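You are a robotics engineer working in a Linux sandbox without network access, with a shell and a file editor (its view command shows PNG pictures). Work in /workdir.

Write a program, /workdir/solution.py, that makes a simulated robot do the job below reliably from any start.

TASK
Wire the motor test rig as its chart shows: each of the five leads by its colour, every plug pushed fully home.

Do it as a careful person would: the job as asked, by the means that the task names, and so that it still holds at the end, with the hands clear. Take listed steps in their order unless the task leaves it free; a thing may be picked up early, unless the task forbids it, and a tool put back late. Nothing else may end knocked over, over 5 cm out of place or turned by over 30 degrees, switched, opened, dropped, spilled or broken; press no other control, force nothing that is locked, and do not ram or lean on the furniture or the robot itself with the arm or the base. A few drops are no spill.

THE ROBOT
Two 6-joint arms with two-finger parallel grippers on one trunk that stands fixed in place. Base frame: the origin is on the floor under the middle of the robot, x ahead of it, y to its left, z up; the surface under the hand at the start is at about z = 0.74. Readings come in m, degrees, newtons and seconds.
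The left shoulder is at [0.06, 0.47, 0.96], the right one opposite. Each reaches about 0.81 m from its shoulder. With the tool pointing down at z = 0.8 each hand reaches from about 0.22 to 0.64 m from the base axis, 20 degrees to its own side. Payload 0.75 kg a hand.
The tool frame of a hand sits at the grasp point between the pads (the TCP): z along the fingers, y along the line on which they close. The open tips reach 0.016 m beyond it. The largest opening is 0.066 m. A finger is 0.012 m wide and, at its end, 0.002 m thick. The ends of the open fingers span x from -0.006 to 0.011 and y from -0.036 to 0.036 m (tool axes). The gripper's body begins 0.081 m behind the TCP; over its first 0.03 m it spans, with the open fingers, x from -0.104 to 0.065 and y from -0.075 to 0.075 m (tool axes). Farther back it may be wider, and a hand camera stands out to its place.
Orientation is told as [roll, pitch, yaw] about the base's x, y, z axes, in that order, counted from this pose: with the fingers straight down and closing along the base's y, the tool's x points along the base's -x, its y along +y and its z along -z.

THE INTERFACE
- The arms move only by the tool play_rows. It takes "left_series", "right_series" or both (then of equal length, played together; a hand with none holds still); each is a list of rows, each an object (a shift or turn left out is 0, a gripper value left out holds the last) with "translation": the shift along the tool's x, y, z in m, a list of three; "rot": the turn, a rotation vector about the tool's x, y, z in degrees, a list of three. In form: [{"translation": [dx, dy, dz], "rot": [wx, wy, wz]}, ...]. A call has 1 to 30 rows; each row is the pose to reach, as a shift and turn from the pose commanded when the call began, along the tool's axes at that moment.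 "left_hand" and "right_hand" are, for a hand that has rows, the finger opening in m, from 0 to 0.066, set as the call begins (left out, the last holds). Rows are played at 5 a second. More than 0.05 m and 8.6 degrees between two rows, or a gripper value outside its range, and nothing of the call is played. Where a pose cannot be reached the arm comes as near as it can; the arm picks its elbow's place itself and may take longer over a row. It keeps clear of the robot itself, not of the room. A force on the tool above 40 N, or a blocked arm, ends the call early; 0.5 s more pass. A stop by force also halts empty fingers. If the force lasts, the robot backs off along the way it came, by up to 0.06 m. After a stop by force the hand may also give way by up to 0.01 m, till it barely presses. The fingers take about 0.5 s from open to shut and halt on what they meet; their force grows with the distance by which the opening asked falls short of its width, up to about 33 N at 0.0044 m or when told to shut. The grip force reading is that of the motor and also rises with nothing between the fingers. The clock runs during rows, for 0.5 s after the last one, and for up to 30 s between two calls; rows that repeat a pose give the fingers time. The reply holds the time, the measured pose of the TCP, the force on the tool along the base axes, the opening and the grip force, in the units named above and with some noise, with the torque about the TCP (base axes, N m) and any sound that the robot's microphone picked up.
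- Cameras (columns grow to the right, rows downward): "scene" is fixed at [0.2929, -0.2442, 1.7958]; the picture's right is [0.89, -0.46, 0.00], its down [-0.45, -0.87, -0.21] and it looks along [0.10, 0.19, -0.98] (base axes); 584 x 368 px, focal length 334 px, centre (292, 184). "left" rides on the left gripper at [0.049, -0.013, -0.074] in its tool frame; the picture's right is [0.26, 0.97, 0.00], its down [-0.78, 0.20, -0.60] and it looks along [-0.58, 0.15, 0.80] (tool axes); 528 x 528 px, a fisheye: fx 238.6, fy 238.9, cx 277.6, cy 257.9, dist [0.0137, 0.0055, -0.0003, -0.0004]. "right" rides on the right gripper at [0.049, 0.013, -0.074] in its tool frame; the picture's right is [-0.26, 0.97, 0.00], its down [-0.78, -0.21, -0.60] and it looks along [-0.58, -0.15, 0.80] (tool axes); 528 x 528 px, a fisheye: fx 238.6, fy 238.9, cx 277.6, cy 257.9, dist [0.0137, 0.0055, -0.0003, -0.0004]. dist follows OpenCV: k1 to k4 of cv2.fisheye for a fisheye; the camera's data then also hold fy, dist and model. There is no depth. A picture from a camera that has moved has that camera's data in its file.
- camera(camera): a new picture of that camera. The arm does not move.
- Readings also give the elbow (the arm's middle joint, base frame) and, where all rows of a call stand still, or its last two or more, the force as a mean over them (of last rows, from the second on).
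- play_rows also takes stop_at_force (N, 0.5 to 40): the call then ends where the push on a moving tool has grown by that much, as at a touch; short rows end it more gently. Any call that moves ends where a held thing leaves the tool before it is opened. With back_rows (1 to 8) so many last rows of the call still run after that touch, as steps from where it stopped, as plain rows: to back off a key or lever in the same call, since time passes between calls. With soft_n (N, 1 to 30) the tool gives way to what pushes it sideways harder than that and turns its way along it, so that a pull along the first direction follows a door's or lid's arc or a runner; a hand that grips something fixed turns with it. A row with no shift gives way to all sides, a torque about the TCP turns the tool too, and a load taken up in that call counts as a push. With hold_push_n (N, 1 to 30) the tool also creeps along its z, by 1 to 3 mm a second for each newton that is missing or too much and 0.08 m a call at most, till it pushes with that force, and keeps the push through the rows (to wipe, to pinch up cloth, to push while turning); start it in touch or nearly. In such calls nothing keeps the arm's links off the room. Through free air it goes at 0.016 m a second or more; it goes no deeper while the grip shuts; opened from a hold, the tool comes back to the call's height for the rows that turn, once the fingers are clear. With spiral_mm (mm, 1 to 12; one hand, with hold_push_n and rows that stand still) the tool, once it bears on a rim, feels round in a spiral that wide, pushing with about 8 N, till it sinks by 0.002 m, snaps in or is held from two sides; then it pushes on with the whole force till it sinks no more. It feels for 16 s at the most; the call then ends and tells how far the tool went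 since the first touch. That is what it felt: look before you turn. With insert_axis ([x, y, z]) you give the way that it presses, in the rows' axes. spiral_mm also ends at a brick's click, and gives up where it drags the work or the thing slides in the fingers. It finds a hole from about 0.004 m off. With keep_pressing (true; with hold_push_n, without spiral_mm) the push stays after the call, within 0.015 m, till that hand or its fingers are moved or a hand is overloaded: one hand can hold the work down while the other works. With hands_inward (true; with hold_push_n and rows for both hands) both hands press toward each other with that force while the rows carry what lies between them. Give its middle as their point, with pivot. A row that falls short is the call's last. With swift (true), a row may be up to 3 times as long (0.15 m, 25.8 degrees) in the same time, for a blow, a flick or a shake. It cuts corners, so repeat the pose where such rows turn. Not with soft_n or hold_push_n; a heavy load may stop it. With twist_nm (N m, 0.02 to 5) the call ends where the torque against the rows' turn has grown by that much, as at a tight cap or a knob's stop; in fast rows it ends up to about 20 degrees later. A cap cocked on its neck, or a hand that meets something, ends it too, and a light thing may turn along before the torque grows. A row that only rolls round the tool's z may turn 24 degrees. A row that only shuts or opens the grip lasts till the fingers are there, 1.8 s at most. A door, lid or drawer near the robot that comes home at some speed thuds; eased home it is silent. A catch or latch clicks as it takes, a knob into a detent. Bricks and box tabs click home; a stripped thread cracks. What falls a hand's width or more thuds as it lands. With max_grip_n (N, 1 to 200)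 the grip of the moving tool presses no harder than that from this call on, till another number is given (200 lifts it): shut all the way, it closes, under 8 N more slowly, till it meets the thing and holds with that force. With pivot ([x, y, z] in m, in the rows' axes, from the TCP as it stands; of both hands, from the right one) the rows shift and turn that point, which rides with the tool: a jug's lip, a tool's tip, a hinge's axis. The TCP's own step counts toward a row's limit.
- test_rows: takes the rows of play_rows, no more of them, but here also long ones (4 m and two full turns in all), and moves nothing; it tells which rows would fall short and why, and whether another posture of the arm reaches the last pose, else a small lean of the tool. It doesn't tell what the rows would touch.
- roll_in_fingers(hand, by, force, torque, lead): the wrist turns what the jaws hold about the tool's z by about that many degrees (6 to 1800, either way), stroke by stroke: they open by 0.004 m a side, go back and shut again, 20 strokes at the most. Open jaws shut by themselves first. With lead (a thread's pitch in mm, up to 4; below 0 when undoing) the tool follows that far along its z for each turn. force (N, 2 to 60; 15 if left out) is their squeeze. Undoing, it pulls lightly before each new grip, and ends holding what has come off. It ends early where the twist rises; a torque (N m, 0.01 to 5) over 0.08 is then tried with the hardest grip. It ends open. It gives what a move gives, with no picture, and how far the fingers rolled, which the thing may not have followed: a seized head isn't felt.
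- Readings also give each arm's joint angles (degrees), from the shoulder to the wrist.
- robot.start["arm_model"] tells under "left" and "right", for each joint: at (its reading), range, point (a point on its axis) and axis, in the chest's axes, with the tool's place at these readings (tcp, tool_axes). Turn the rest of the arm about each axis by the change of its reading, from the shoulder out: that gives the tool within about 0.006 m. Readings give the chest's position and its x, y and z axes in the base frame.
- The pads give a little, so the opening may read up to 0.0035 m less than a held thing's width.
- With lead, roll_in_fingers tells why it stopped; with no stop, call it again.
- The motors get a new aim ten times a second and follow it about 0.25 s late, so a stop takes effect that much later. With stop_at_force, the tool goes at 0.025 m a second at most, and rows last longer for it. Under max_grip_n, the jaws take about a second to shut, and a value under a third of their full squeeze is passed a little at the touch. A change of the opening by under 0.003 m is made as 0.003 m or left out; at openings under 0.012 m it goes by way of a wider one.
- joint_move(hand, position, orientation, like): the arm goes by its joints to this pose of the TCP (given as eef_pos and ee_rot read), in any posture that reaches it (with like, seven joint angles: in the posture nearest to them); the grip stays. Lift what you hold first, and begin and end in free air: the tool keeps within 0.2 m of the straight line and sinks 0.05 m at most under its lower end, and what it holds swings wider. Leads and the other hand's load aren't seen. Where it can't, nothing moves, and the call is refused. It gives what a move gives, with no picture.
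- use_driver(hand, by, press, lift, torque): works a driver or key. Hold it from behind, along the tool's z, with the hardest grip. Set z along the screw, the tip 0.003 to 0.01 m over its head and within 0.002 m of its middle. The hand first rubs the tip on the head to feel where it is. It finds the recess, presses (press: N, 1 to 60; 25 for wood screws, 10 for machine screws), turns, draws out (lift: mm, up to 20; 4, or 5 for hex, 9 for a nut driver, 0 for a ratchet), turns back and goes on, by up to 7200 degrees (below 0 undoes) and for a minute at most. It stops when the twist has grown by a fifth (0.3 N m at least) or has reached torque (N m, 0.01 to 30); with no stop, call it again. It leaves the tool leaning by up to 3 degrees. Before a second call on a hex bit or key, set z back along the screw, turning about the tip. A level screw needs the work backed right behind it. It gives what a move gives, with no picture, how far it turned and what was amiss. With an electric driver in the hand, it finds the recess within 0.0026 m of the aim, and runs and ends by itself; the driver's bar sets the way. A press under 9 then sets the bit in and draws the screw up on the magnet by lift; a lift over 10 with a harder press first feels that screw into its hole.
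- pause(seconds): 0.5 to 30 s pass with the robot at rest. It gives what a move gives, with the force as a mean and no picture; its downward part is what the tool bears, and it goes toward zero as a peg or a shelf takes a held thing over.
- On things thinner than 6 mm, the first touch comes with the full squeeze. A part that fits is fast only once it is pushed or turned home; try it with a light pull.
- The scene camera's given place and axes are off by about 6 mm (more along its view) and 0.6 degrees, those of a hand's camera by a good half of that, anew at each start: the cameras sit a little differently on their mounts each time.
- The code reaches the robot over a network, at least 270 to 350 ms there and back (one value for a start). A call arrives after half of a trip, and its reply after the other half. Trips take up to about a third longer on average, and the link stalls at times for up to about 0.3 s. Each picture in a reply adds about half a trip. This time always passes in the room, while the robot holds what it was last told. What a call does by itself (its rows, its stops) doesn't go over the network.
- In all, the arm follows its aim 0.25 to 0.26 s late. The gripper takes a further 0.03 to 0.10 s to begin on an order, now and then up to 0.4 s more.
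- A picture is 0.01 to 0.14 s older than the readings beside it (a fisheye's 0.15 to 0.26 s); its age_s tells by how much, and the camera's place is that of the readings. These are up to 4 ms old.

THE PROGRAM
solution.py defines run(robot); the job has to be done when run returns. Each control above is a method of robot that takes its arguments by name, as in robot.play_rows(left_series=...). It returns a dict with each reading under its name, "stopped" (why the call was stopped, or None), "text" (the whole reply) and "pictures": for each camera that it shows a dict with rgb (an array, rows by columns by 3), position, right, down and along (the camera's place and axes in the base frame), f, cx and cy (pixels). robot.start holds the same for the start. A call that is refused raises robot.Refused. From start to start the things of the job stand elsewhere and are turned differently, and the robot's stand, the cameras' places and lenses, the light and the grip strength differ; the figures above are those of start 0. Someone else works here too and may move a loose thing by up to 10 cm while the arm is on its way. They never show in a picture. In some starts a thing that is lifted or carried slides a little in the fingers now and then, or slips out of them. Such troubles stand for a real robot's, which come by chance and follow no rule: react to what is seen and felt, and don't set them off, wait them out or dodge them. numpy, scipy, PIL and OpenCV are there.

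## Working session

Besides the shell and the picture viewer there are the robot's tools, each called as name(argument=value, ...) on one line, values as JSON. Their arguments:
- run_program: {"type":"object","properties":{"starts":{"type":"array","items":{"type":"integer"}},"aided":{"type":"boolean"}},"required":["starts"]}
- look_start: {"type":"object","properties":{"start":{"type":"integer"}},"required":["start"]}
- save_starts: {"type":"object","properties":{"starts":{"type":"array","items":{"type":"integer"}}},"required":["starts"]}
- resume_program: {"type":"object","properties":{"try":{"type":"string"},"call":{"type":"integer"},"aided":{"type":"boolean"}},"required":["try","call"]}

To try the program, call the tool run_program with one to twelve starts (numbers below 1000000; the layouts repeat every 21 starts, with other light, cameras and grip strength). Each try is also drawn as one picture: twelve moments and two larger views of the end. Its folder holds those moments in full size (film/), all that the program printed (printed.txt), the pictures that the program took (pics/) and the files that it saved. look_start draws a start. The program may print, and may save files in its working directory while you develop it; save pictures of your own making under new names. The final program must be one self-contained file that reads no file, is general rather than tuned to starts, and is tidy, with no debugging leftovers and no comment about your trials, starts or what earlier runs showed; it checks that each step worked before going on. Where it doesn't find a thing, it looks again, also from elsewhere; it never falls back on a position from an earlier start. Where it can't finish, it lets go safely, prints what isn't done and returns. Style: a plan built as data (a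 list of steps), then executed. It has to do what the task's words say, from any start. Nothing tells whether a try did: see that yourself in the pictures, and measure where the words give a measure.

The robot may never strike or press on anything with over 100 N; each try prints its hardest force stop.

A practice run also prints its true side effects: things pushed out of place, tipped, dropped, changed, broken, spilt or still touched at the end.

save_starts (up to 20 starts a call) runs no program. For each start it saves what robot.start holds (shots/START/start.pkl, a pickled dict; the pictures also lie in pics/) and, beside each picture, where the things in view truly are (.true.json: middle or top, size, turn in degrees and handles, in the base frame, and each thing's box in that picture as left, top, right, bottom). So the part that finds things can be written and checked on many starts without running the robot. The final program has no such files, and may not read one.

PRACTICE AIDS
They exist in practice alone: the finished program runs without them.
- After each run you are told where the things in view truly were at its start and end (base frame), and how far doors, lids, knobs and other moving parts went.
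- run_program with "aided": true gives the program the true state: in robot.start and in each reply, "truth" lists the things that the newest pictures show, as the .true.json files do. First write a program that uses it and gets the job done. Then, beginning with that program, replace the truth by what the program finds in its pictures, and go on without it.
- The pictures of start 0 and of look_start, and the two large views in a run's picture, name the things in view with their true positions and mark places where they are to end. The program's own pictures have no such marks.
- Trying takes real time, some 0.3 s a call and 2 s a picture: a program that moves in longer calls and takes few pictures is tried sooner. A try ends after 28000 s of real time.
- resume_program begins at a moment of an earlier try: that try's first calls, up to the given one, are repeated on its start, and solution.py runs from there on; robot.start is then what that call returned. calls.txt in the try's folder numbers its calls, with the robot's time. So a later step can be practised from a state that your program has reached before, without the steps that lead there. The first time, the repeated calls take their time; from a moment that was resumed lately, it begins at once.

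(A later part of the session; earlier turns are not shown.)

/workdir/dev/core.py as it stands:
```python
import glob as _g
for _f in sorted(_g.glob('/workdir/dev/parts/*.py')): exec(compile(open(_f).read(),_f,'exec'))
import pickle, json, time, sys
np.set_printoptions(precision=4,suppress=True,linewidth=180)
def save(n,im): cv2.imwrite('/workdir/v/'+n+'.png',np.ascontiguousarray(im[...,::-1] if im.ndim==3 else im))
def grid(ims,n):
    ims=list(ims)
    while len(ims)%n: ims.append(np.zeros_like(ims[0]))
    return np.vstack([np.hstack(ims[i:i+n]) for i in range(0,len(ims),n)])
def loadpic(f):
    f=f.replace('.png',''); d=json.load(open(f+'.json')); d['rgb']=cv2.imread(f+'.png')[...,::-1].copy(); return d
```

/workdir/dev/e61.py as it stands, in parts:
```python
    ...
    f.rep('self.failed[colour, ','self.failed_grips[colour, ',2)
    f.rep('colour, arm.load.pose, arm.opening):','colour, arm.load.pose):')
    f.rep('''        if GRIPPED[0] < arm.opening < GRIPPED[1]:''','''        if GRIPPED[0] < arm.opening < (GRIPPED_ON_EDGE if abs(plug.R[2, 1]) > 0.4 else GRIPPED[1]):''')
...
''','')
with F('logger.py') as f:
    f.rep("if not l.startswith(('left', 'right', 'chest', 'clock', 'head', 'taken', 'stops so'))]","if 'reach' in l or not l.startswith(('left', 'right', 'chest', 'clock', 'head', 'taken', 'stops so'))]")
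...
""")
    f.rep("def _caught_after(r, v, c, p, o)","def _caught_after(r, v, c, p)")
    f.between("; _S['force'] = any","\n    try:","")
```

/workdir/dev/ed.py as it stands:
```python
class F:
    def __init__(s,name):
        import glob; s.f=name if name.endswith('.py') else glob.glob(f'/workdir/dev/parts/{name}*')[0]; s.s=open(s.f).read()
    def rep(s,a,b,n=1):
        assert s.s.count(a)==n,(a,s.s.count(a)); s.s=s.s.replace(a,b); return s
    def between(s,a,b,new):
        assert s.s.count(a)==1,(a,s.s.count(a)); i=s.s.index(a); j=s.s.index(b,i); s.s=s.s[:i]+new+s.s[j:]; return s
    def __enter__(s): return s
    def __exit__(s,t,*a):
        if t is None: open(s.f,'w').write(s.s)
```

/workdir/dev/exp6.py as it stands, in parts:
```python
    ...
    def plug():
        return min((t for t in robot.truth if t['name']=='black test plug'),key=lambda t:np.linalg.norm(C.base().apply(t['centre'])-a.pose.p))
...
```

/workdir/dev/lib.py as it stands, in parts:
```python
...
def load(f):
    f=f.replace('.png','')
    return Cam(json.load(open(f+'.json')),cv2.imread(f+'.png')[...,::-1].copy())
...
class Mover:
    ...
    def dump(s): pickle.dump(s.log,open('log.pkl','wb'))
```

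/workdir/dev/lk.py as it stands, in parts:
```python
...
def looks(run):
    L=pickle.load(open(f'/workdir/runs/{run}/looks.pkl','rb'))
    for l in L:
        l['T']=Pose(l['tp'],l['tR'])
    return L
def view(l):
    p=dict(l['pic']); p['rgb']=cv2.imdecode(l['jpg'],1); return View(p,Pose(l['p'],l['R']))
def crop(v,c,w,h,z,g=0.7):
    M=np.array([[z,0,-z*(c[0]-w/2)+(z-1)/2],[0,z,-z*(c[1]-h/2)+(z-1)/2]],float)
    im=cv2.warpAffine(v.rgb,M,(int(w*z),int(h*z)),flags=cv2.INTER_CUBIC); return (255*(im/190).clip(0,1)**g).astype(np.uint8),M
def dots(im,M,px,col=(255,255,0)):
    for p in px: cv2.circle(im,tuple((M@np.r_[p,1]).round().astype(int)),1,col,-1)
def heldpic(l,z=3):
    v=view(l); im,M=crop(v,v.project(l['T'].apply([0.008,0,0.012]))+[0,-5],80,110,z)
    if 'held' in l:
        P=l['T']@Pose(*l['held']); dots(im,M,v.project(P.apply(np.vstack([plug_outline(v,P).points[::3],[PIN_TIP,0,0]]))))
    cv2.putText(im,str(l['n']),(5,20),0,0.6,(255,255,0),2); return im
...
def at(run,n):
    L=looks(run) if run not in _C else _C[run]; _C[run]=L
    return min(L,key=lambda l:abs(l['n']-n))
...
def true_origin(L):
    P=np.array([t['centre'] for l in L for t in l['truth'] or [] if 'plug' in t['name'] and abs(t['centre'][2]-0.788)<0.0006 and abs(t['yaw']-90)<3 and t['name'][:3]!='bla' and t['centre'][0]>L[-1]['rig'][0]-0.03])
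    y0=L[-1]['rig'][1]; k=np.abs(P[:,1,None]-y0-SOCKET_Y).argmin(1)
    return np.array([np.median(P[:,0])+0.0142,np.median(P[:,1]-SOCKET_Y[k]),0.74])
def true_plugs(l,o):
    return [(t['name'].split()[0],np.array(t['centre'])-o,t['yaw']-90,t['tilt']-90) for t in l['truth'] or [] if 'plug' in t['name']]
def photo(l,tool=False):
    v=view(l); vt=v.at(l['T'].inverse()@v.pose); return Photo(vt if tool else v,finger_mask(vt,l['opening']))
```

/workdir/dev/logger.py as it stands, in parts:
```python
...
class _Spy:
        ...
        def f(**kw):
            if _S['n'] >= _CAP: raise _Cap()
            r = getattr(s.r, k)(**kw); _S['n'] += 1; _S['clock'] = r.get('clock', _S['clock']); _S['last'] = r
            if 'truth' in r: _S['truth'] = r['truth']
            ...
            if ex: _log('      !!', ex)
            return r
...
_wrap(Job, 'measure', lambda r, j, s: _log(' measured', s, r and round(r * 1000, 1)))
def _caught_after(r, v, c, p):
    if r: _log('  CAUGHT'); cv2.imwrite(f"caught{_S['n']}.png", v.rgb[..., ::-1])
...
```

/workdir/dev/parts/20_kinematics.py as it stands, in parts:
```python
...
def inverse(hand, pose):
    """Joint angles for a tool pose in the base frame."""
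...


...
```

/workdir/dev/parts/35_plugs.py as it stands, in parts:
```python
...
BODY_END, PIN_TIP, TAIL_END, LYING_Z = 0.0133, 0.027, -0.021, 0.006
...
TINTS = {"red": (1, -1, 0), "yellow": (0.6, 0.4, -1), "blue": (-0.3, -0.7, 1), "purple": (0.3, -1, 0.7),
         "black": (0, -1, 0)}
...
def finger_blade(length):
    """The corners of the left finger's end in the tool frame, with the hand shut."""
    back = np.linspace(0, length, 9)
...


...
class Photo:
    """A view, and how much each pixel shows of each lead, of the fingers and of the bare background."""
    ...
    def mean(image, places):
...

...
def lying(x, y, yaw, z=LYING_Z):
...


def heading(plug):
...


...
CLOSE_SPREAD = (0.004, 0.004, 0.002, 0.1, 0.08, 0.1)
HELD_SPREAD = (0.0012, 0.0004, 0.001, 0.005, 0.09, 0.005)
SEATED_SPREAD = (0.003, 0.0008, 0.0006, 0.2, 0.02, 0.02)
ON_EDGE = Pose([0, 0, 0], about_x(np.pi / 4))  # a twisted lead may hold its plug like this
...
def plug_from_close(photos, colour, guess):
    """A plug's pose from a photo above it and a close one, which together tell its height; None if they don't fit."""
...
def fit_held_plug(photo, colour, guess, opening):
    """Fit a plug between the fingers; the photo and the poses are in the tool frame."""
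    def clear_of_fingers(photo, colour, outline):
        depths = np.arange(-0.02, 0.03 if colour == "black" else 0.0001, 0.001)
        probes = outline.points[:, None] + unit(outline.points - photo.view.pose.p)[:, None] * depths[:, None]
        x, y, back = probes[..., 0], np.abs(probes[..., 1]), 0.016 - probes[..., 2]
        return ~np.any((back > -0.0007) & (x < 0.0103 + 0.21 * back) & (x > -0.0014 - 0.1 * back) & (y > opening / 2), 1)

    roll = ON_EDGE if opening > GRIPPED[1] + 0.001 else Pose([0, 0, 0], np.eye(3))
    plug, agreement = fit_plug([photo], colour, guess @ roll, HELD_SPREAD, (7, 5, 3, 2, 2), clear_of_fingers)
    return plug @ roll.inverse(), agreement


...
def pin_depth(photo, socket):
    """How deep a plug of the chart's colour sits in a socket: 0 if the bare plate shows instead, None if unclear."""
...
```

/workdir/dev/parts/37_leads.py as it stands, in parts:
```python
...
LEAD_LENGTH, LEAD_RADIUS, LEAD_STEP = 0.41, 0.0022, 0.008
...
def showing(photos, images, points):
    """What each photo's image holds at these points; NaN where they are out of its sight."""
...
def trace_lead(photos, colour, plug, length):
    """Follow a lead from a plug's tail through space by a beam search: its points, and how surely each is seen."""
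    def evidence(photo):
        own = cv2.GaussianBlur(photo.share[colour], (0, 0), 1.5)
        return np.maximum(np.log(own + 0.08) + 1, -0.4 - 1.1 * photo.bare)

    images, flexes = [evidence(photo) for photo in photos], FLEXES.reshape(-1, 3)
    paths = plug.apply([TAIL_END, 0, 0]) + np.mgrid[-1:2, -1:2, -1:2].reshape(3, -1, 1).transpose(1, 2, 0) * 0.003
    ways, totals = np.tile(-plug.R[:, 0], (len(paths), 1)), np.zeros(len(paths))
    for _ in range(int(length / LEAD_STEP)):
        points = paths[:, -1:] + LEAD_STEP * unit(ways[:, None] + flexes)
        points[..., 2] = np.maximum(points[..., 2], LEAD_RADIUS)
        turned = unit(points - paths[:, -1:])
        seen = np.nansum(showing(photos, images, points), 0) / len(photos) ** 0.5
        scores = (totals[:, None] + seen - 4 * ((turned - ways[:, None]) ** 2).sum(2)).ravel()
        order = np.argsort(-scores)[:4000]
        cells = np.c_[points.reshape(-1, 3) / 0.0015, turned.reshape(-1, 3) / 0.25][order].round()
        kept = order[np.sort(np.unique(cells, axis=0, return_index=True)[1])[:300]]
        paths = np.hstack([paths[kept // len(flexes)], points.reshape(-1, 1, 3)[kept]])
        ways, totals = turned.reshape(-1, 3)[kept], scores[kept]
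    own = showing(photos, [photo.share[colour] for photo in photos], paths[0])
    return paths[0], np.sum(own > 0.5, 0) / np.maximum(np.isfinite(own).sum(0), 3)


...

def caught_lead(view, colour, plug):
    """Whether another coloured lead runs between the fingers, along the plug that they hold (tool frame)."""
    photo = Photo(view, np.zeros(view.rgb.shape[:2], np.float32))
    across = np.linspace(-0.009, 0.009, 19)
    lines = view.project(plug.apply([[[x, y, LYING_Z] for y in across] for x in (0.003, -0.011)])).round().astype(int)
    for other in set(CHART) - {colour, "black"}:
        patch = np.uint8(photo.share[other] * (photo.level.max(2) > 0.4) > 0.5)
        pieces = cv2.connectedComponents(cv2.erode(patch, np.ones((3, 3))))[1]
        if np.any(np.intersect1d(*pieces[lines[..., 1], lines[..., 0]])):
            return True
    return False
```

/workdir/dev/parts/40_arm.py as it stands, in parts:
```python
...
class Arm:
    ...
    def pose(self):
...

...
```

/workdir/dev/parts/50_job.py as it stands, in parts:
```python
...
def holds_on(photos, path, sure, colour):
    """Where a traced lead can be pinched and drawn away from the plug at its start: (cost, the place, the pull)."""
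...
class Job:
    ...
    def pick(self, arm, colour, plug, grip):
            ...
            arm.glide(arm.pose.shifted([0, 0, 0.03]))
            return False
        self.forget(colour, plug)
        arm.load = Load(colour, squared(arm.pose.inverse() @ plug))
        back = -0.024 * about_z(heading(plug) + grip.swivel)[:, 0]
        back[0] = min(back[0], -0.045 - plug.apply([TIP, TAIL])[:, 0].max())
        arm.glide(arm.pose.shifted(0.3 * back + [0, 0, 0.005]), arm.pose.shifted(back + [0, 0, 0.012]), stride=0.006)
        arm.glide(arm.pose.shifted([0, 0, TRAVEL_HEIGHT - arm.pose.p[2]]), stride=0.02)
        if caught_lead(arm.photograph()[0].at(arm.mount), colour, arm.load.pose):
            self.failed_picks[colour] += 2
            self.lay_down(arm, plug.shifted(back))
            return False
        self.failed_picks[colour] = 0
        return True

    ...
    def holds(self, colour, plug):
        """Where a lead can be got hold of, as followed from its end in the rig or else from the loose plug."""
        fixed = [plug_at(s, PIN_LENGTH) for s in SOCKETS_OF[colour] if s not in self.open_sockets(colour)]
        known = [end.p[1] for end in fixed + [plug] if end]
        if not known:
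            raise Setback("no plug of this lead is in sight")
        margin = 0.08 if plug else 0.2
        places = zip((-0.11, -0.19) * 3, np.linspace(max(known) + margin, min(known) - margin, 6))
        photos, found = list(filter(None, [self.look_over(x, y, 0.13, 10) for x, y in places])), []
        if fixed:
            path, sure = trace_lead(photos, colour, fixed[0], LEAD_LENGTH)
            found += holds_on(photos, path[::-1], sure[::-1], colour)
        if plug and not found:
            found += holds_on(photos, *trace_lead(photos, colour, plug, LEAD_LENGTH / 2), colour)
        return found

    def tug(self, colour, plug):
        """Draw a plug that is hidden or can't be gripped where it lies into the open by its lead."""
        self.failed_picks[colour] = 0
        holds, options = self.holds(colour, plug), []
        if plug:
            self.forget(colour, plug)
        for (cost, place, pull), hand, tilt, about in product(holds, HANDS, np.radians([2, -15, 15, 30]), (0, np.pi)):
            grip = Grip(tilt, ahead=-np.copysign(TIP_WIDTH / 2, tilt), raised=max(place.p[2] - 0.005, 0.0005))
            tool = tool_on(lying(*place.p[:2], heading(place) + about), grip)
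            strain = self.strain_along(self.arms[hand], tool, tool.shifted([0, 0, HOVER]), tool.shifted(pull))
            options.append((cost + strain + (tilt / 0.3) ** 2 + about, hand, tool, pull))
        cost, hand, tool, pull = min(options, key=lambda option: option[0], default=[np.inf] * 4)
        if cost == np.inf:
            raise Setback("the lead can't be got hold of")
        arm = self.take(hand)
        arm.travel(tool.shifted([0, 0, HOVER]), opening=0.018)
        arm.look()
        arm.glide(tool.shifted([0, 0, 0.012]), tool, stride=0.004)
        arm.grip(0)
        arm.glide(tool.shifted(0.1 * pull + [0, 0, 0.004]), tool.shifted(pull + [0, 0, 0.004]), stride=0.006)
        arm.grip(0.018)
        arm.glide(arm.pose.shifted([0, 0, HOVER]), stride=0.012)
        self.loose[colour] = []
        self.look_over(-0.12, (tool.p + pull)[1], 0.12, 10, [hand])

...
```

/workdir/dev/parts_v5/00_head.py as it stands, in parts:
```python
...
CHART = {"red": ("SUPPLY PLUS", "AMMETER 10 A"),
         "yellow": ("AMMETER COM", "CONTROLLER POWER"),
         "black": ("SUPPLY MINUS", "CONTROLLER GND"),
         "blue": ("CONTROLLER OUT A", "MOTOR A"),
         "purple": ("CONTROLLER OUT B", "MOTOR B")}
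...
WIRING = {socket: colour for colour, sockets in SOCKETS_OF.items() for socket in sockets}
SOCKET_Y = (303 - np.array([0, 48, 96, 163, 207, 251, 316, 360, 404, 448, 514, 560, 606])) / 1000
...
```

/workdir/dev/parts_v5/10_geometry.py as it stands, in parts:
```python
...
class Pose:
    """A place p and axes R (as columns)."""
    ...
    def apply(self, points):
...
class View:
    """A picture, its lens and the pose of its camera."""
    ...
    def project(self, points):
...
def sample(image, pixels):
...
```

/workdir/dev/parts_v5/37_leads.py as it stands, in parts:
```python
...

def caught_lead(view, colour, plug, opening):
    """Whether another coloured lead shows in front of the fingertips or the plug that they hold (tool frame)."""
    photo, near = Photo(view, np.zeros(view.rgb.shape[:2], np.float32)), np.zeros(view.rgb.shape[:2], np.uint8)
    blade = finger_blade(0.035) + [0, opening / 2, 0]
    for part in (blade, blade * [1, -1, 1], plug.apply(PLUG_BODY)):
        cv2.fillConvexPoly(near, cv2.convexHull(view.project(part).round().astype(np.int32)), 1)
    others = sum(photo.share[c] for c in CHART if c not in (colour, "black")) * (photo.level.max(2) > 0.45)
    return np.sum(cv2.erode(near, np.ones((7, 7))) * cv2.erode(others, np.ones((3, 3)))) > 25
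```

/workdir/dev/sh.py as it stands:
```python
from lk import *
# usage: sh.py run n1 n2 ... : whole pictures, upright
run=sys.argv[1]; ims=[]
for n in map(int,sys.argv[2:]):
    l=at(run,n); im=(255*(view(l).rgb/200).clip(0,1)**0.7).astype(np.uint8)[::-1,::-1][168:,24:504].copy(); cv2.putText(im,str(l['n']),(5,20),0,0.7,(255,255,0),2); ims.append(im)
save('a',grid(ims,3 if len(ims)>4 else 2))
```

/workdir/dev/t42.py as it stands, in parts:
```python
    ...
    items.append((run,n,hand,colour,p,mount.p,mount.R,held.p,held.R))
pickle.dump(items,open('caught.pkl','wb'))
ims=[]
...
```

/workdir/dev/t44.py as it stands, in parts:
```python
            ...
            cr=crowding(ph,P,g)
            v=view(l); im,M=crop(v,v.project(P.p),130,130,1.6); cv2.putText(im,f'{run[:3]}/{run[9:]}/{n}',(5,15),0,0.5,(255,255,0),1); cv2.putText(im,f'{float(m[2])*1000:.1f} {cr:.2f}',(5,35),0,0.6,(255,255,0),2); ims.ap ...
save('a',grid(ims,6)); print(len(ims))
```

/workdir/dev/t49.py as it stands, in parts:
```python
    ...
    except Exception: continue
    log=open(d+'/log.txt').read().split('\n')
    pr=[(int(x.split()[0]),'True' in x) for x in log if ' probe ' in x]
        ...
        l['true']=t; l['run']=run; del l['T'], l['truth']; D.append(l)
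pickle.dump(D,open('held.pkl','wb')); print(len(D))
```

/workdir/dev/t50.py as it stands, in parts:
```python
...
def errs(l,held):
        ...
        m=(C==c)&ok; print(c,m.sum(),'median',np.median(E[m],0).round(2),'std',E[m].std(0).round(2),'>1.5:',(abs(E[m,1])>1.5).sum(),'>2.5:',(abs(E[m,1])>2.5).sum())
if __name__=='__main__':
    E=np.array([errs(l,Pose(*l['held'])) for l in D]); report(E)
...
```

View /workdir/v/a.png

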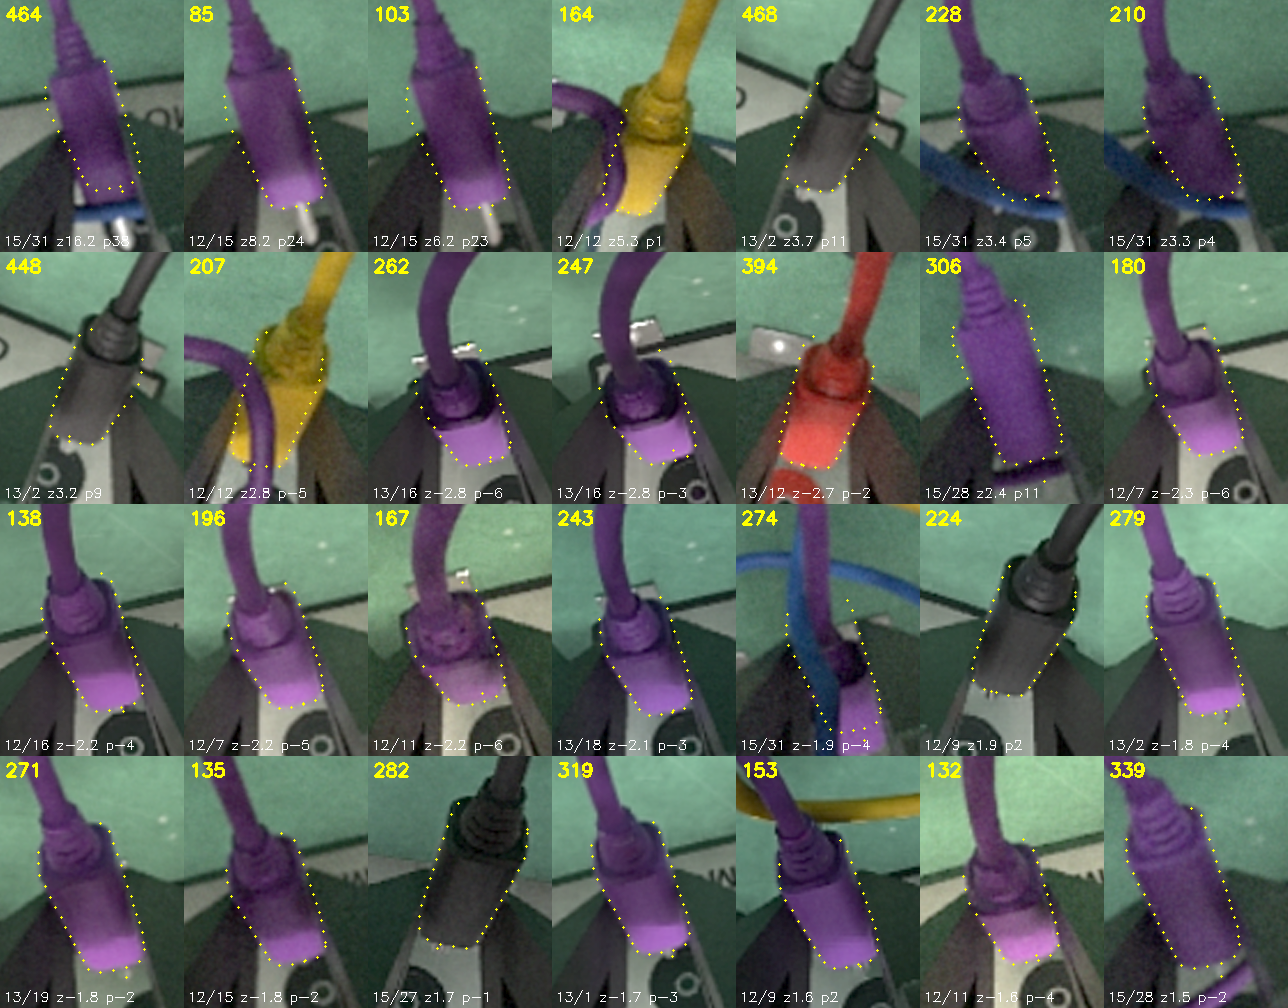

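```bash
cd /workdir/dev; cat > t51.py <<'EOF'
from t50 import *
import core
PH=[photo(l,True) for l in D]
orig=Photo.edge_image
def trial(name,edge=orig,spread=core.HELD_SPREAD):
    Photo.edge_image=edge; old=core.HELD_SPREAD; core.HELD_SPREAD=spread
    R=[fit_held_plug(p,l['colour'],Pose(*l['anchor']),l['opening']) for p,l in zip(PH,D)]
    core.HELD_SPREAD=old
    E=np.array([errs(l,r[0]) for l,r in zip(D,R)]); C=np.array([l['colour'] for l in D]); A=np.array([r[1] for r in R])
    ok=np.array([abs(l['true'][3])<10 for l in D])
    print(name,'| all rms %.2f'%np.sqrt(np.mean(E[ok,1].clip(-2.5,2.5)**2)),'>1.3:',(abs(E[ok,1])>1.3).sum(),'low',(A[ok]<0.3).sum(),' '.join('%s %.2f±%.2f'%(c[:3],np.median(E[m,1]),E[m,1].clip(-2.5,2.5).std()) for c in CHART for m in [(C==c)&ok]),flush=True)
    return E,A
def variant(base=30,norm=None):
    def edge(self,colour,inside):
        tint=self.level@np.float32(TINTS[colour])
        if norm is not None and colour!='black':
            tint=tint/(self.level@np.float32(np.maximum(TINTS[colour],0))+norm)
        own=np.average(sample(tint,inside[None]),weights=sample(self.share[colour],inside[None])+1e-3)
        span=-own if colour=='black' else own
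        return np.clip(base+100*(own-tint)/max(span,0.1),0,None)
    return edge
if __name__=='__main__':
    trial('orig')
    trial('base70',variant(70)); trial('base110',variant(110))
    trial('norm.3',variant(30,0.3)); trial('norm.8 b50',variant(50,0.8))
    for p in (0.045,0.025): trial('pitch%g'%p,spread=(0.0012,0.0004,0.001,0.005,p,0.005))
EOF
time python t51.py
```

```text
bash:  7179 Killed                     python t51.py

real	0m48.985s
user	0m18.506s
sys	0m8.225s
```

```bash
cd /workdir/dev; free -m | head -2; python - <<'EOF'
s=open('t51.py').read()
s=s.replace("PH=[photo(l,True) for l in D]","""def small(l):
    p=photo(l,True); c=p.view.project([0.008,0,0.012]).round().astype(int); a,b=c-[70,90]; S=np.s_[b:b+170,a:a+140]
    pic=dict(p.view.picture); pic['rgb']=pic['rgb'][S].copy(); pic['cx']-=a; pic['cy']-=b
    p.view=View(pic,p.view.pose); p.level=p.level[S].copy(); p.share={k:v[S].copy() for k,v in p.share.items()}
    p.fingers=p.fingers[S].copy(); del p.leads,p.bare,p.mat
    return p
import os
if not os.path.exists('/tmp/ph.pkl'): pickle.dump([small(l).__dict__ | {'view':None} | {'v':(q.view.picture,q.view.pose.p,q.view.pose.R)} for l in D for q in [small(l)]],open('/tmp/ph.pkl','wb'))
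PH=[]
for d in pickle.load(open('/tmp/ph.pkl','rb')):
    p=Photo.__new__(Photo); p.__dict__=d; p.view=View(d['v'][0],Pose(*d['v'][1:])); PH.append(p)""").replace("small(l).__dict__","q.__dict__")
open('t51.py','w').write(s)
EOF
time python t51.py
```

```text
               total        used        free      shared  buff/cache   available
Mem:            3984         250        3831          13          53        3734
orig | all rms 0.84 >1.3: 42 low 1 red -0.17±0.63 yel -0.30±0.59 bla 0.48±0.64 blu -0.45±0.47 pur -0.73±1.00
base70 | all rms 0.78 >1.3: 32 low 3 red 0.10±0.72 yel -0.06±0.71 bla 0.48±0.61 blu -0.28±0.55 pur -0.34±0.97
base110 | all rms 0.84 >1.3: 42 low 14 red 0.16±0.72 yel -0.05±0.79 bla 0.50±0.61 blu -0.20±0.64 pur -0.32±1.02
norm.3 | all rms 0.78 >1.3: 29 low 2 red -0.39±0.54 yel -0.66±0.62 bla 0.48±0.64 blu -0.32±0.45 pur 0.04±0.90
norm.8 b50 | all rms 0.78 >1.3: 27 low 2 red -0.39±0.59 yel -0.58±0.59 bla 0.49±0.62 blu -0.23±0.43 pur 0.07±0.99
pitch0.045 | all rms 0.81 >1.3: 37 low 2 red -0.12±0.64 yel -0.31±0.62 bla 0.46±0.59 blu -0.46±0.49 pur -0.72±0.94
pitch0.025 | all rms 0.80 >1.3: 32 low 2 red -0.10±0.65 yel -0.32±0.64 bla 0.42±0.61 blu -0.45±0.49 pur -0.67±0.92
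real	1m7.393s
user	0m56.856s
sys	0m4.351s
```

```bash
cd /workdir/dev; cat > t52.py <<'EOF'
from t51 import *
def sq(base,power):
    def edge(self,colour,inside):
        tint=self.level**power@np.float32(TINTS[colour]) if colour!='black' else self.level@np.float32(TINTS[colour])
        own=np.average(sample(tint,inside[None]),weights=sample(self.share[colour],inside[None])+1e-3)
        span=-own if colour=='black' else own
        return np.clip(base+100*(own-tint)/max(span,0.1),0,None)
    return edge
S=(0.0012,0.0004,0.001,0.005,0.04,0.005); S2=(0.0008,0.0004,0.0007,0.005,0.035,0.005)
EA=np.array([errs(l,Pose(*l['anchor'])) for l in D]); ok=np.array([abs(l['true'][3])<10 for l in D]); first=np.array([not any(m['run']==l['run'] and 0<l['n']-m['n']<22 and m['colour']==l['colour'] and m['res']=='ffff' for m in D) for l in D])
for name,e,s in (('b55 S',variant(55),S),('b55 S2',variant(55),S2),('sqrt b45 S',sq(45,0.5),S),('sqrt b60 S2',sq(60,0.5),S2),('.7 b50 S',sq(50,0.7),S),('norm1.5 b55 S',variant(55,1.5),S)):
    E,A=trial(name,e,s)
    print('    blend',[(w,round(np.sqrt(np.mean(((1-w)*E+w*EA)[ok&first,1].clip(-2.5,2.5)**2)),2)) for w in (0,0.2,0.35,0.5)])
EOF
time python t52.py
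```

```text
b55 S | all rms 0.74 >1.3: 28 low 2 red 0.08±0.64 yel -0.15±0.65 bla 0.45±0.57 blu -0.26±0.47 pur -0.45±0.93
    blend [(0, np.float64(0.68)), (0.2, np.float64(0.63)), (0.35, np.float64(0.63)), (0.5, np.float64(0.66))]
b55 S2 | all rms 0.79 >1.3: 34 low 3 red 0.10±0.67 yel -0.16±0.65 bla 0.44±0.72 blu -0.20±0.52 pur -0.34±0.99
    blend [(0, np.float64(0.73)), (0.2, np.float64(0.68)), (0.35, np.float64(0.67)), (0.5, np.float64(0.69))]
sqrt b45 S | all rms 0.70 >1.3: 22 low 5 red 0.24±0.50 yel 0.19±0.62 bla 0.46±0.57 blu 0.16±0.43 pur 0.43±0.94
    blend [(0, np.float64(0.65)), (0.2, np.float64(0.65)), (0.35, np.float64(0.67)), (0.5, np.float64(0.71))]
sqrt b60 S2 | all rms 0.74 >1.3: 27 low 6 red 0.27±0.58 yel 0.14±0.60 bla 0.44±0.72 blu 0.17±0.45 pur 0.37±0.98
    blend [(0, np.float64(0.7)), (0.2, np.float64(0.68)), (0.35, np.float64(0.7)), (0.5, np.float64(0.72))]
.7 b50 S | all rms 0.67 >1.3: 20 low 3 red 0.10±0.51 yel 0.06±0.59 bla 0.46±0.57 blu 0.15±0.42 pur 0.10±0.93
    blend [(0, np.float64(0.61)), (0.2, np.float64(0.61)), (0.35, np.float64(0.64)), (0.5, np.float64(0.68))]
norm1.5 b55 S | all rms 0.72 >1.3: 21 low 3 red -0.31±0.56 yel -0.44±0.64 bla 0.45±0.57 blu -0.21±0.42 pur -0.17±0.88
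    blend [(0, np.float64(0.66)), (0.2, np.float64(0.62)), (0.35, np.float64(0.62)), (0.5, np.float64(0.65))]
real	0m31.256s
user	0m26.293s
sys	0m0.307s
```

```bash
cd /workdir/dev; cat > t53.py <<'EOF'
from lk import *
import glob,re
orig=Photo.edge_image
def new(self,colour,inside):
    tint=self.level**0.7@np.float32(TINTS[colour]) if colour!='black' else self.level@np.float32(TINTS[colour])
    own=np.average(sample(tint,inside[None]),weights=sample(self.share[colour],inside[None])+1e-3)
    span=-own if colour=='black' else own
    return np.clip(50+100*(own-tint)/max(span,0.1),0,None)
S=[];C=[]
for d in sorted(glob.glob('/workdir/runs/01[35]_*')):
    run=d.split('/')[-1]; L=looks(run); log=open(d+'/log.txt').read().split('\n')
    try: o=true_origin(L)
    except Exception: continue
    dep={}
    for x in log:
        m=re.match(r' *(\d+) +\d+ +depth (\d+)',x)
        if m: dep.setdefault(int(m[1]),[]).append(int(m[2]))
    for k,l in enumerate(L):
        if l['n'] in dep:
            ph=photo(l)
            for s in dep[l['n']]:
                t=[t for t in true_plugs(l,o) if t[0]==WIRING[s] and abs(t[1][1]-SOCKET_Y[s])<0.004 and abs(t[1][2]-0.048)<0.003]
                if not t: continue
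                r=[]
                for e in (orig,new):
                    Photo.edge_image=e; r.append(pin_depth(ph,s))
                S.append((list(CHART).index(WIRING[s]),(t[0][1][0]+0.0142)*1000,*[np.nan if v is None else v*1000 for v in r]))
        if 'plug' in l and d[14:17]=='015':
            P=Pose(*l['plug']); t=min(true_plugs(l,o),key=lambda t:np.linalg.norm(t[1]-P.p)); ph=[photo(L[k-1]),photo(l)]; r=[]
            for e in (orig,new):
                Photo.edge_image=e; p=plug_from_close(ph,t[0],lying(*(P.p[:2]+0.001),heading(P)+0.03)); r+=[np.nan]*3 if p is None else list((p.p-t[1])*1000)
            C.append(r)
S=np.array(S); C=np.array(C); pickle.dump((S,C),open('/tmp/sc.pkl','wb'))
for i,c in enumerate(CHART):
    m=(S[:,0]==i)&(S[:,1]>-0.5); print(c,m.sum(),*['| none %d pct %s'%(np.isnan(S[m,j]).sum(),np.nanpercentile(S[m,j],[2,10,50,90,98]).round(1)) for j in (2,3)])
print(S[S[:,1]<-1.5].round(1))
print(len(C),np.isnan(C).sum(0),np.nanmedian(C,0).round(2),np.nanpercentile(abs(C-np.nanmedian(C,0)),90,axis=0).round(2))
EOF
time python t53.py
```

```text
red 61 | none 1 pct [13.  13.2 13.5 13.8 13.9] | none 2 pct [13.1 13.4 13.8 14.2 14.5]
yellow 79 | none 0 pct [13.2 13.4 13.7 14.1 14.5] | none 3 pct [13.4 13.7 14.2 14.9 15.7]
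black 68 | none 9 pct [13.2 13.5 13.9 14.2 14.4] | none 12 pct [13.6 13.7 14.  14.3 14.6]
blue 88 | none 0 pct [12.7 13.4 13.8 14.  14.1] | none 0 pct [13.5 13.8 14.3 14.6 15.1]
purple 57 | none 0 pct [12.6 13.2 13.6 13.9 14. ] | none 1 pct [13.  13.5 14.3 14.7 15. ]
[[ 4.  -5.   8.2  8.3]
 [ 4.  -5.   7.8  8.7]
 [ 4.  -5.   9.3  8. ]
 [ 4.  -5.   7.9  8.8]
 [ 4.  -5.   7.5  7.2]
 [ 4.  -5.   7.7  8.7]
 [ 4.  -6.   8.4  8.3]
 [ 4.  -6.   7.2  7.5]
 [ 4.  -6.   nan 15.8]]
142 [2 2 2 1 1 1] [ 1.17  0.43 -0.23  1.31  0.37 -0.31] [1.85 2.76 1.15 1.87 2.77 0.87]
real	1m17.024s
user	1m12.601s
sys	0m0.729s
```

```bash
cd /workdir/dev; cat > t54.py <<'EOF'
from t51 import *
def sq(base,power):
    def edge(self,colour,inside):
        tint=self.level**power@np.float32(TINTS[colour])
        own=np.average(sample(tint,inside[None]),weights=sample(self.share[colour],inside[None])+1e-3)
        span=-own if colour=='black' else own
        return np.clip(base+100*(own-tint)/max(span,0.1),0,None)
    return edge
S=(0.0012,0.0004,0.001,0.005,0.04,0.005)
for p in (0.7,0.55,0.4): trial('b30 %g'%p,sq(30,p),S)
trial('b50 .7',sq(50,.7),S)
trial('b30 .55 x.0008',sq(30,.55),(0.0008,0.0004,0.001,0.005,0.04,0.005))
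trial('b30 .55 x.002',sq(30,.55),(0.002,0.0004,0.0012,0.005,0.05,0.005))
EOF
time python t54.py
```

```text
b30 0.7 | all rms 0.70 >1.3: 22 low 2 red 0.03±0.55 yel 0.02±0.58 bla 0.64±0.57 blu 0.01±0.43 pur 0.11±0.96
b30 0.55 | all rms 0.74 >1.3: 29 low 4 red 0.18±0.53 yel 0.14±0.59 bla 0.77±0.56 blu 0.13±0.43 pur 0.36±0.97
b30 0.4 | all rms 0.77 >1.3: 34 low 6 red 0.33±0.50 yel 0.22±0.66 bla 0.87±0.55 blu 0.20±0.46 pur 0.50±0.92
b50 .7 | all rms 0.69 >1.3: 23 low 3 red 0.10±0.51 yel 0.06±0.59 bla 0.64±0.57 blu 0.15±0.42 pur 0.10±0.93
b30 .55 x.0008 | all rms 0.75 >1.3: 29 low 4 red 0.19±0.57 yel 0.08±0.59 bla 0.75±0.65 blu 0.11±0.46 pur 0.29±0.97
b30 .55 x.002 | all rms 0.72 >1.3: 24 low 4 red 0.23±0.49 yel 0.19±0.57 bla 0.82±0.54 blu 0.14±0.42 pur 0.40±0.91
real	0m27.899s
user	0m26.231s
sys	0m0.462s
```

```bash
cd /workdir/dev; cat > t55.py <<'EOF'
from t51 import *
def across(photo,plug):
    """thickest band over the pin"""
    pts=plug.apply([[[x,y,0.003] for y in np.linspace(-0.0045,0.0045,7)] for x in np.arange(0.0185,0.032,0.001)])
    px=photo.view.project(pts)
    best=0
    for c in photo.share:
        if c=='black': continue
        m=cv2.erode(np.float32(photo.share[c]>0.5),np.ones((3,3)))
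        best=max(best,sample(m,px).max(0).mean()+0.1*sample(m,px).mean())
    return best
S=np.array([across(p,Pose(*l['anchor'])) for p,l in zip(PH,D)])
print(np.percentile(S,[50,80,90,95]))
ims=[]
for k in np.argsort(-S)[:28]:
    l=D[k]; im=heldpic(l,2.3); cv2.putText(im,f"{l['run'][1:3]}/{l['run'][9:]} {S[k]:.2f} {l['res']}",(3,245),0,0.45,(255,255,255),1); ims.append(im)
save('a',grid(ims,7))
EOF
python t55.py
```

```text
[0.     0.2625 0.2971 0.4507]
```

View /workdir/v/a.png

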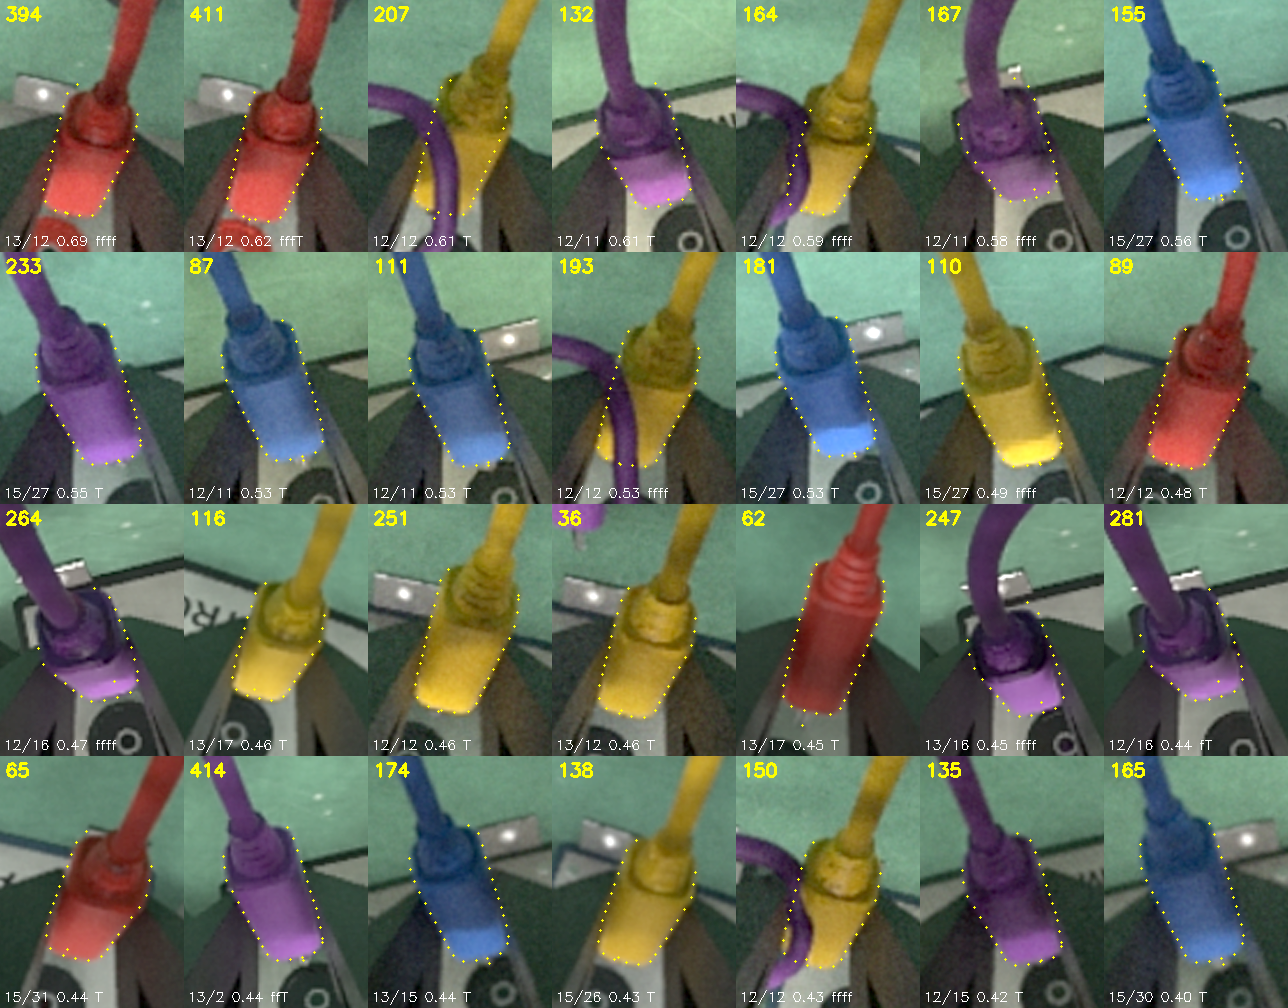

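```bash
cd /workdir/dev; python sh.py 015_start31 199 202 324 338 358 361; cp ../v/a.png ../v/b.png; python - <<'EOF'
from lk import *
ims=[cv2.imread(f'/workdir/runs/015_start31/caught{n}.png')[...,::-1][::-1,::-1][168:,24:504] for n in (333,370,407)]
ims=[(255*(im/200).clip(0,1)**0.7).astype(np.uint8) for im in ims]
b=cv2.imread('/workdir/v/b.png')[...,::-1]
save('a',np.vstack([b,np.hstack(ims)]))
EOF
awk '$1>=350 && $1<=359' ../runs/015_start31/log.txt | grep -E "travel|glide|grip" | cut -c1-110
```

```text
351   646   travel right [ -73.3 -127.   110.1] err [-0.7 -0.4  0.6] [-0.3 -0.2  0.2] dq 0.02 0.09 1.08 -0.37 
353   651   glide [ -73.3 -127.    52.1] err [ 1.4 -3.6  0.3] [-0.3  0.4 -0.2] dq 0.04 0.40 -0.26 0.01 0.47 -0
354   652   grip 0 0.0025 [ -71.9 -131.6   51.9]
355   656   glide [-114.   -70.    56.1] err [ 39.7 -45.5   2.9] [-0.7 -1.7 -4.9] dq -6.56 0.03 0.76 -1.86 -0.
356   658   grip 0.018 0.0176 [-112.   -68.3   58.1]
357   660   glide [-112.   -68.3  116.1] err [-0.6  0.2  1.6] [0.2 0.  0.1] dq -0.08 1.82 0.94 0.13 -0.11 0.05
358   664   travel right [-120.  -70.  120.] err [-0.5 -0.9  1.4] [-0.2  0.1  0.2] dq -0.15 1.79 0.01 0.34 0.2
```

View /workdir/v/a.png

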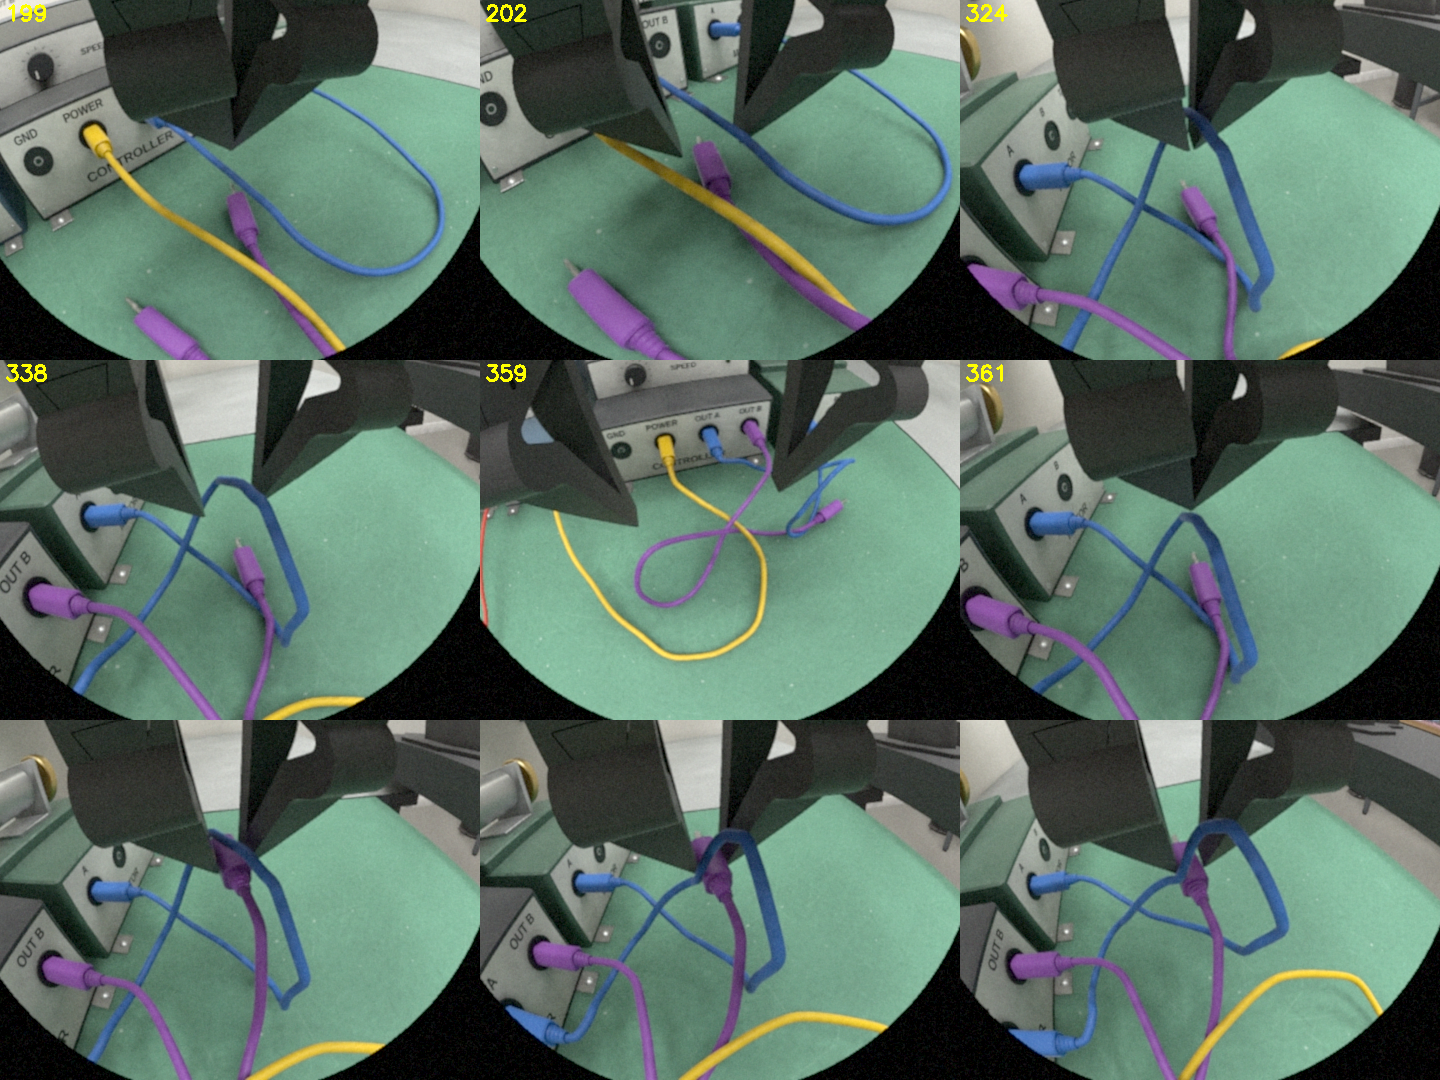

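```bash
cd /workdir/dev; cat > e63.py <<'EOF'
from ed import F
with F('37') as f:
    i=f.s.index('def caught_lead')
    f.s=f.s[:i]+'''def caught_lead(view, colour, plug, opening):
    """Whether another coloured lead runs from the camera's side of the fingers in between them (tool frame)."""
    def area(*parts):
        mask = np.zeros(view.rgb.shape[:2], np.uint8)
        for part in parts:
            cv2.fillConvexPoly(mask, cv2.convexHull(view.project(part).round().astype(np.int32)), 1)
        return cv2.erode(mask, np.ones((9, 9))) > 0

    photo, blade = Photo(view, np.zeros(view.rgb.shape[:2], np.float32)), finger_blade(0.04) + [0, opening / 2, 0]
    rear, middle = (plug.apply([[x, y, LYING_Z] for x in ends for y in (-0.009, 0.009)]) for ends in ((-0.016, -0.008), (0.001,)))
    near_side, gap = area(blade, blade * [1, -1, 1], rear), area(np.vstack([middle * [1, 0.5, 1], blade[8] * [1, 0, 1]]))
    for other in set(CHART) - {colour, "black"}:
        patch = np.uint8(photo.share[other] * (photo.level.max(2) > 0.4) > 0.5)
        pieces = cv2.connectedComponents(cv2.erode(patch, np.ones((3, 3))))[1]
        if np.any(np.intersect1d(pieces[near_side], pieces[gap])):
            return True
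    return False
'''
    f.rep('''        seen = np.nansum(showing(photos, images, points), 0) / len(photos) ** 0.5
''','''        seen = np.nansum(showing(photos, images, points), 0) / len(photos) ** 0.5
        retraced = np.any(np.linalg.norm(paths[:, :-4] - paths[:, -1:], axis=2) < LEAD_STEP, 1)
        seen[retraced] = np.minimum(seen[retraced], -0.5)
''')
with F('35') as f:
    f.rep('HELD_SPREAD = (0.0012, 0.0004, 0.001, 0.005, 0.09, 0.005)','HELD_SPREAD = (0.0012, 0.0004, 0.001, 0.005, 0.045, 0.005)')
    f.rep('''    roll = ON_EDGE if''','''    photo.level **= 1.3 if colour == "black" else 0.7  # evens out the light and shade on the plug
    roll = ON_EDGE if''')
with F('50') as f:
    f.rep('colour, arm.load.pose):','colour, arm.load.pose, arm.opening):')
    f.rep('as followed from its end in the rig or else from the loose plug','as followed from the loose plug or else from its end in the rig')
    f.between('''        if fixed:
            path, sure''','        return found','''        if plug:
            found += holds_on(photos, *trace_lead(photos, colour, plug, LEAD_LENGTH / 2), colour)
        if fixed and not found:
            path, sure = trace_lead(photos, colour, fixed[0], LEAD_LENGTH)
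            found += holds_on(photos, path[::-1], sure[::-1], colour)
''')
with F('logger.py') as f:
    f.rep("def _caught_after(r, v, c, p)","def _caught_after(r, v, c, p, o)")
EOF
python e63.py; cat > t43.py <<'EOF'
from lk import *
import glob,core
ims=[]
AR=[]
_er=cv2.erode
def show(v,colour,P,op,tag):
    AR.clear()
    def er(m,k):
        r=_er(m,k)
        if k.shape[0]>3: AR.append(r)
        return r
    cv2.erode=er; r=caught_lead(v,colour,P,op); cv2.erode=_er
    im,M=crop(v,v.project([0.008,0,0.012])+[0,25],130,150,1.6)
    for a,c in zip(AR,((255,255,0),(0,255,255))):
        for cn in cv2.findContours(a,cv2.RETR_LIST,cv2.CHAIN_APPROX_NONE)[0]: dots(im,M,cn[::5,0],c)
    cv2.putText(im,f'{tag} {r}',(3,15),0,0.5,(255,255,255),1)
    return r,im
for run,n,hand,colour,p,mp,mR,hp,hR in pickle.load(open('caught.pkl','rb')):
    r,im=show(View(p,Pose(mp,mR)),colour,Pose(hp,hR),0.011,f'{run[9:]}/{n}')
    if r or n in (256,239,330): ims.append(im)
for l in pickle.load(open('held.pkl','rb')):
    l['T']=Pose(l['tp'],l['tR']); v=view(l); v=v.at(l['T'].inverse()@v.pose)
    r,im=show(v,l['colour'],Pose(*l['anchor']),l['opening'],f"{l['run'][1:3]}/{l['run'][9:]}/{l['n']}")
    if r or (l['run']=='015_start31' and l['n'] in(210,274)): ims.append(im)
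save('a',grid(ims[:30],6)); print(len(ims))
EOF
python t43.py
```

```text
5
```

View /workdir/v/a.png

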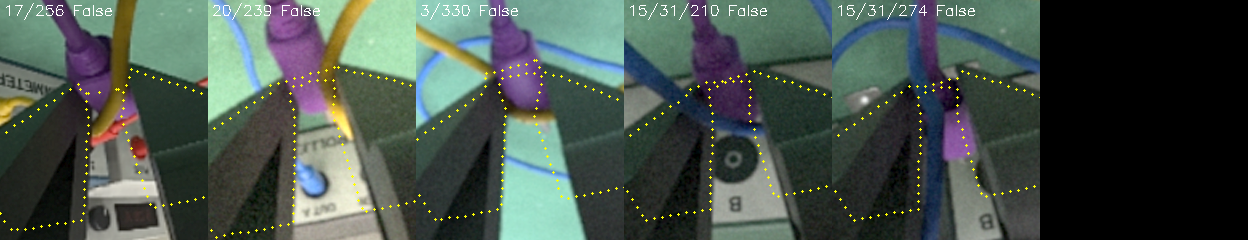

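```bash
cd /workdir/dev; cat > e64.py <<'EOF'
from ed import F
with F('37') as f:
    f.between('''    photo, blade = Photo''','''    for other in set''','''    def top(*ends):
        return plug.apply([[x, y, LYING_Z] for x in ends for y in (-0.008, 0.008)])

    photo, blade = Photo(view, np.zeros(view.rgb.shape[:2], np.float32)), finger_blade(0.04) + [0, opening / 2, 0]
    near_side = area(blade, blade * [1, -1, 1], top(-0.016, -0.006))
    gap = area(np.vstack([top(0), [-0.005, 0.004, -0.02], [-0.005, -0.004, -0.02]]))
''')
    f.rep('photo.level.max(2) > 0.4','photo.level.max(2) > 0.3')
EOF
python e64.py; python t43.py
```

```text
26
```

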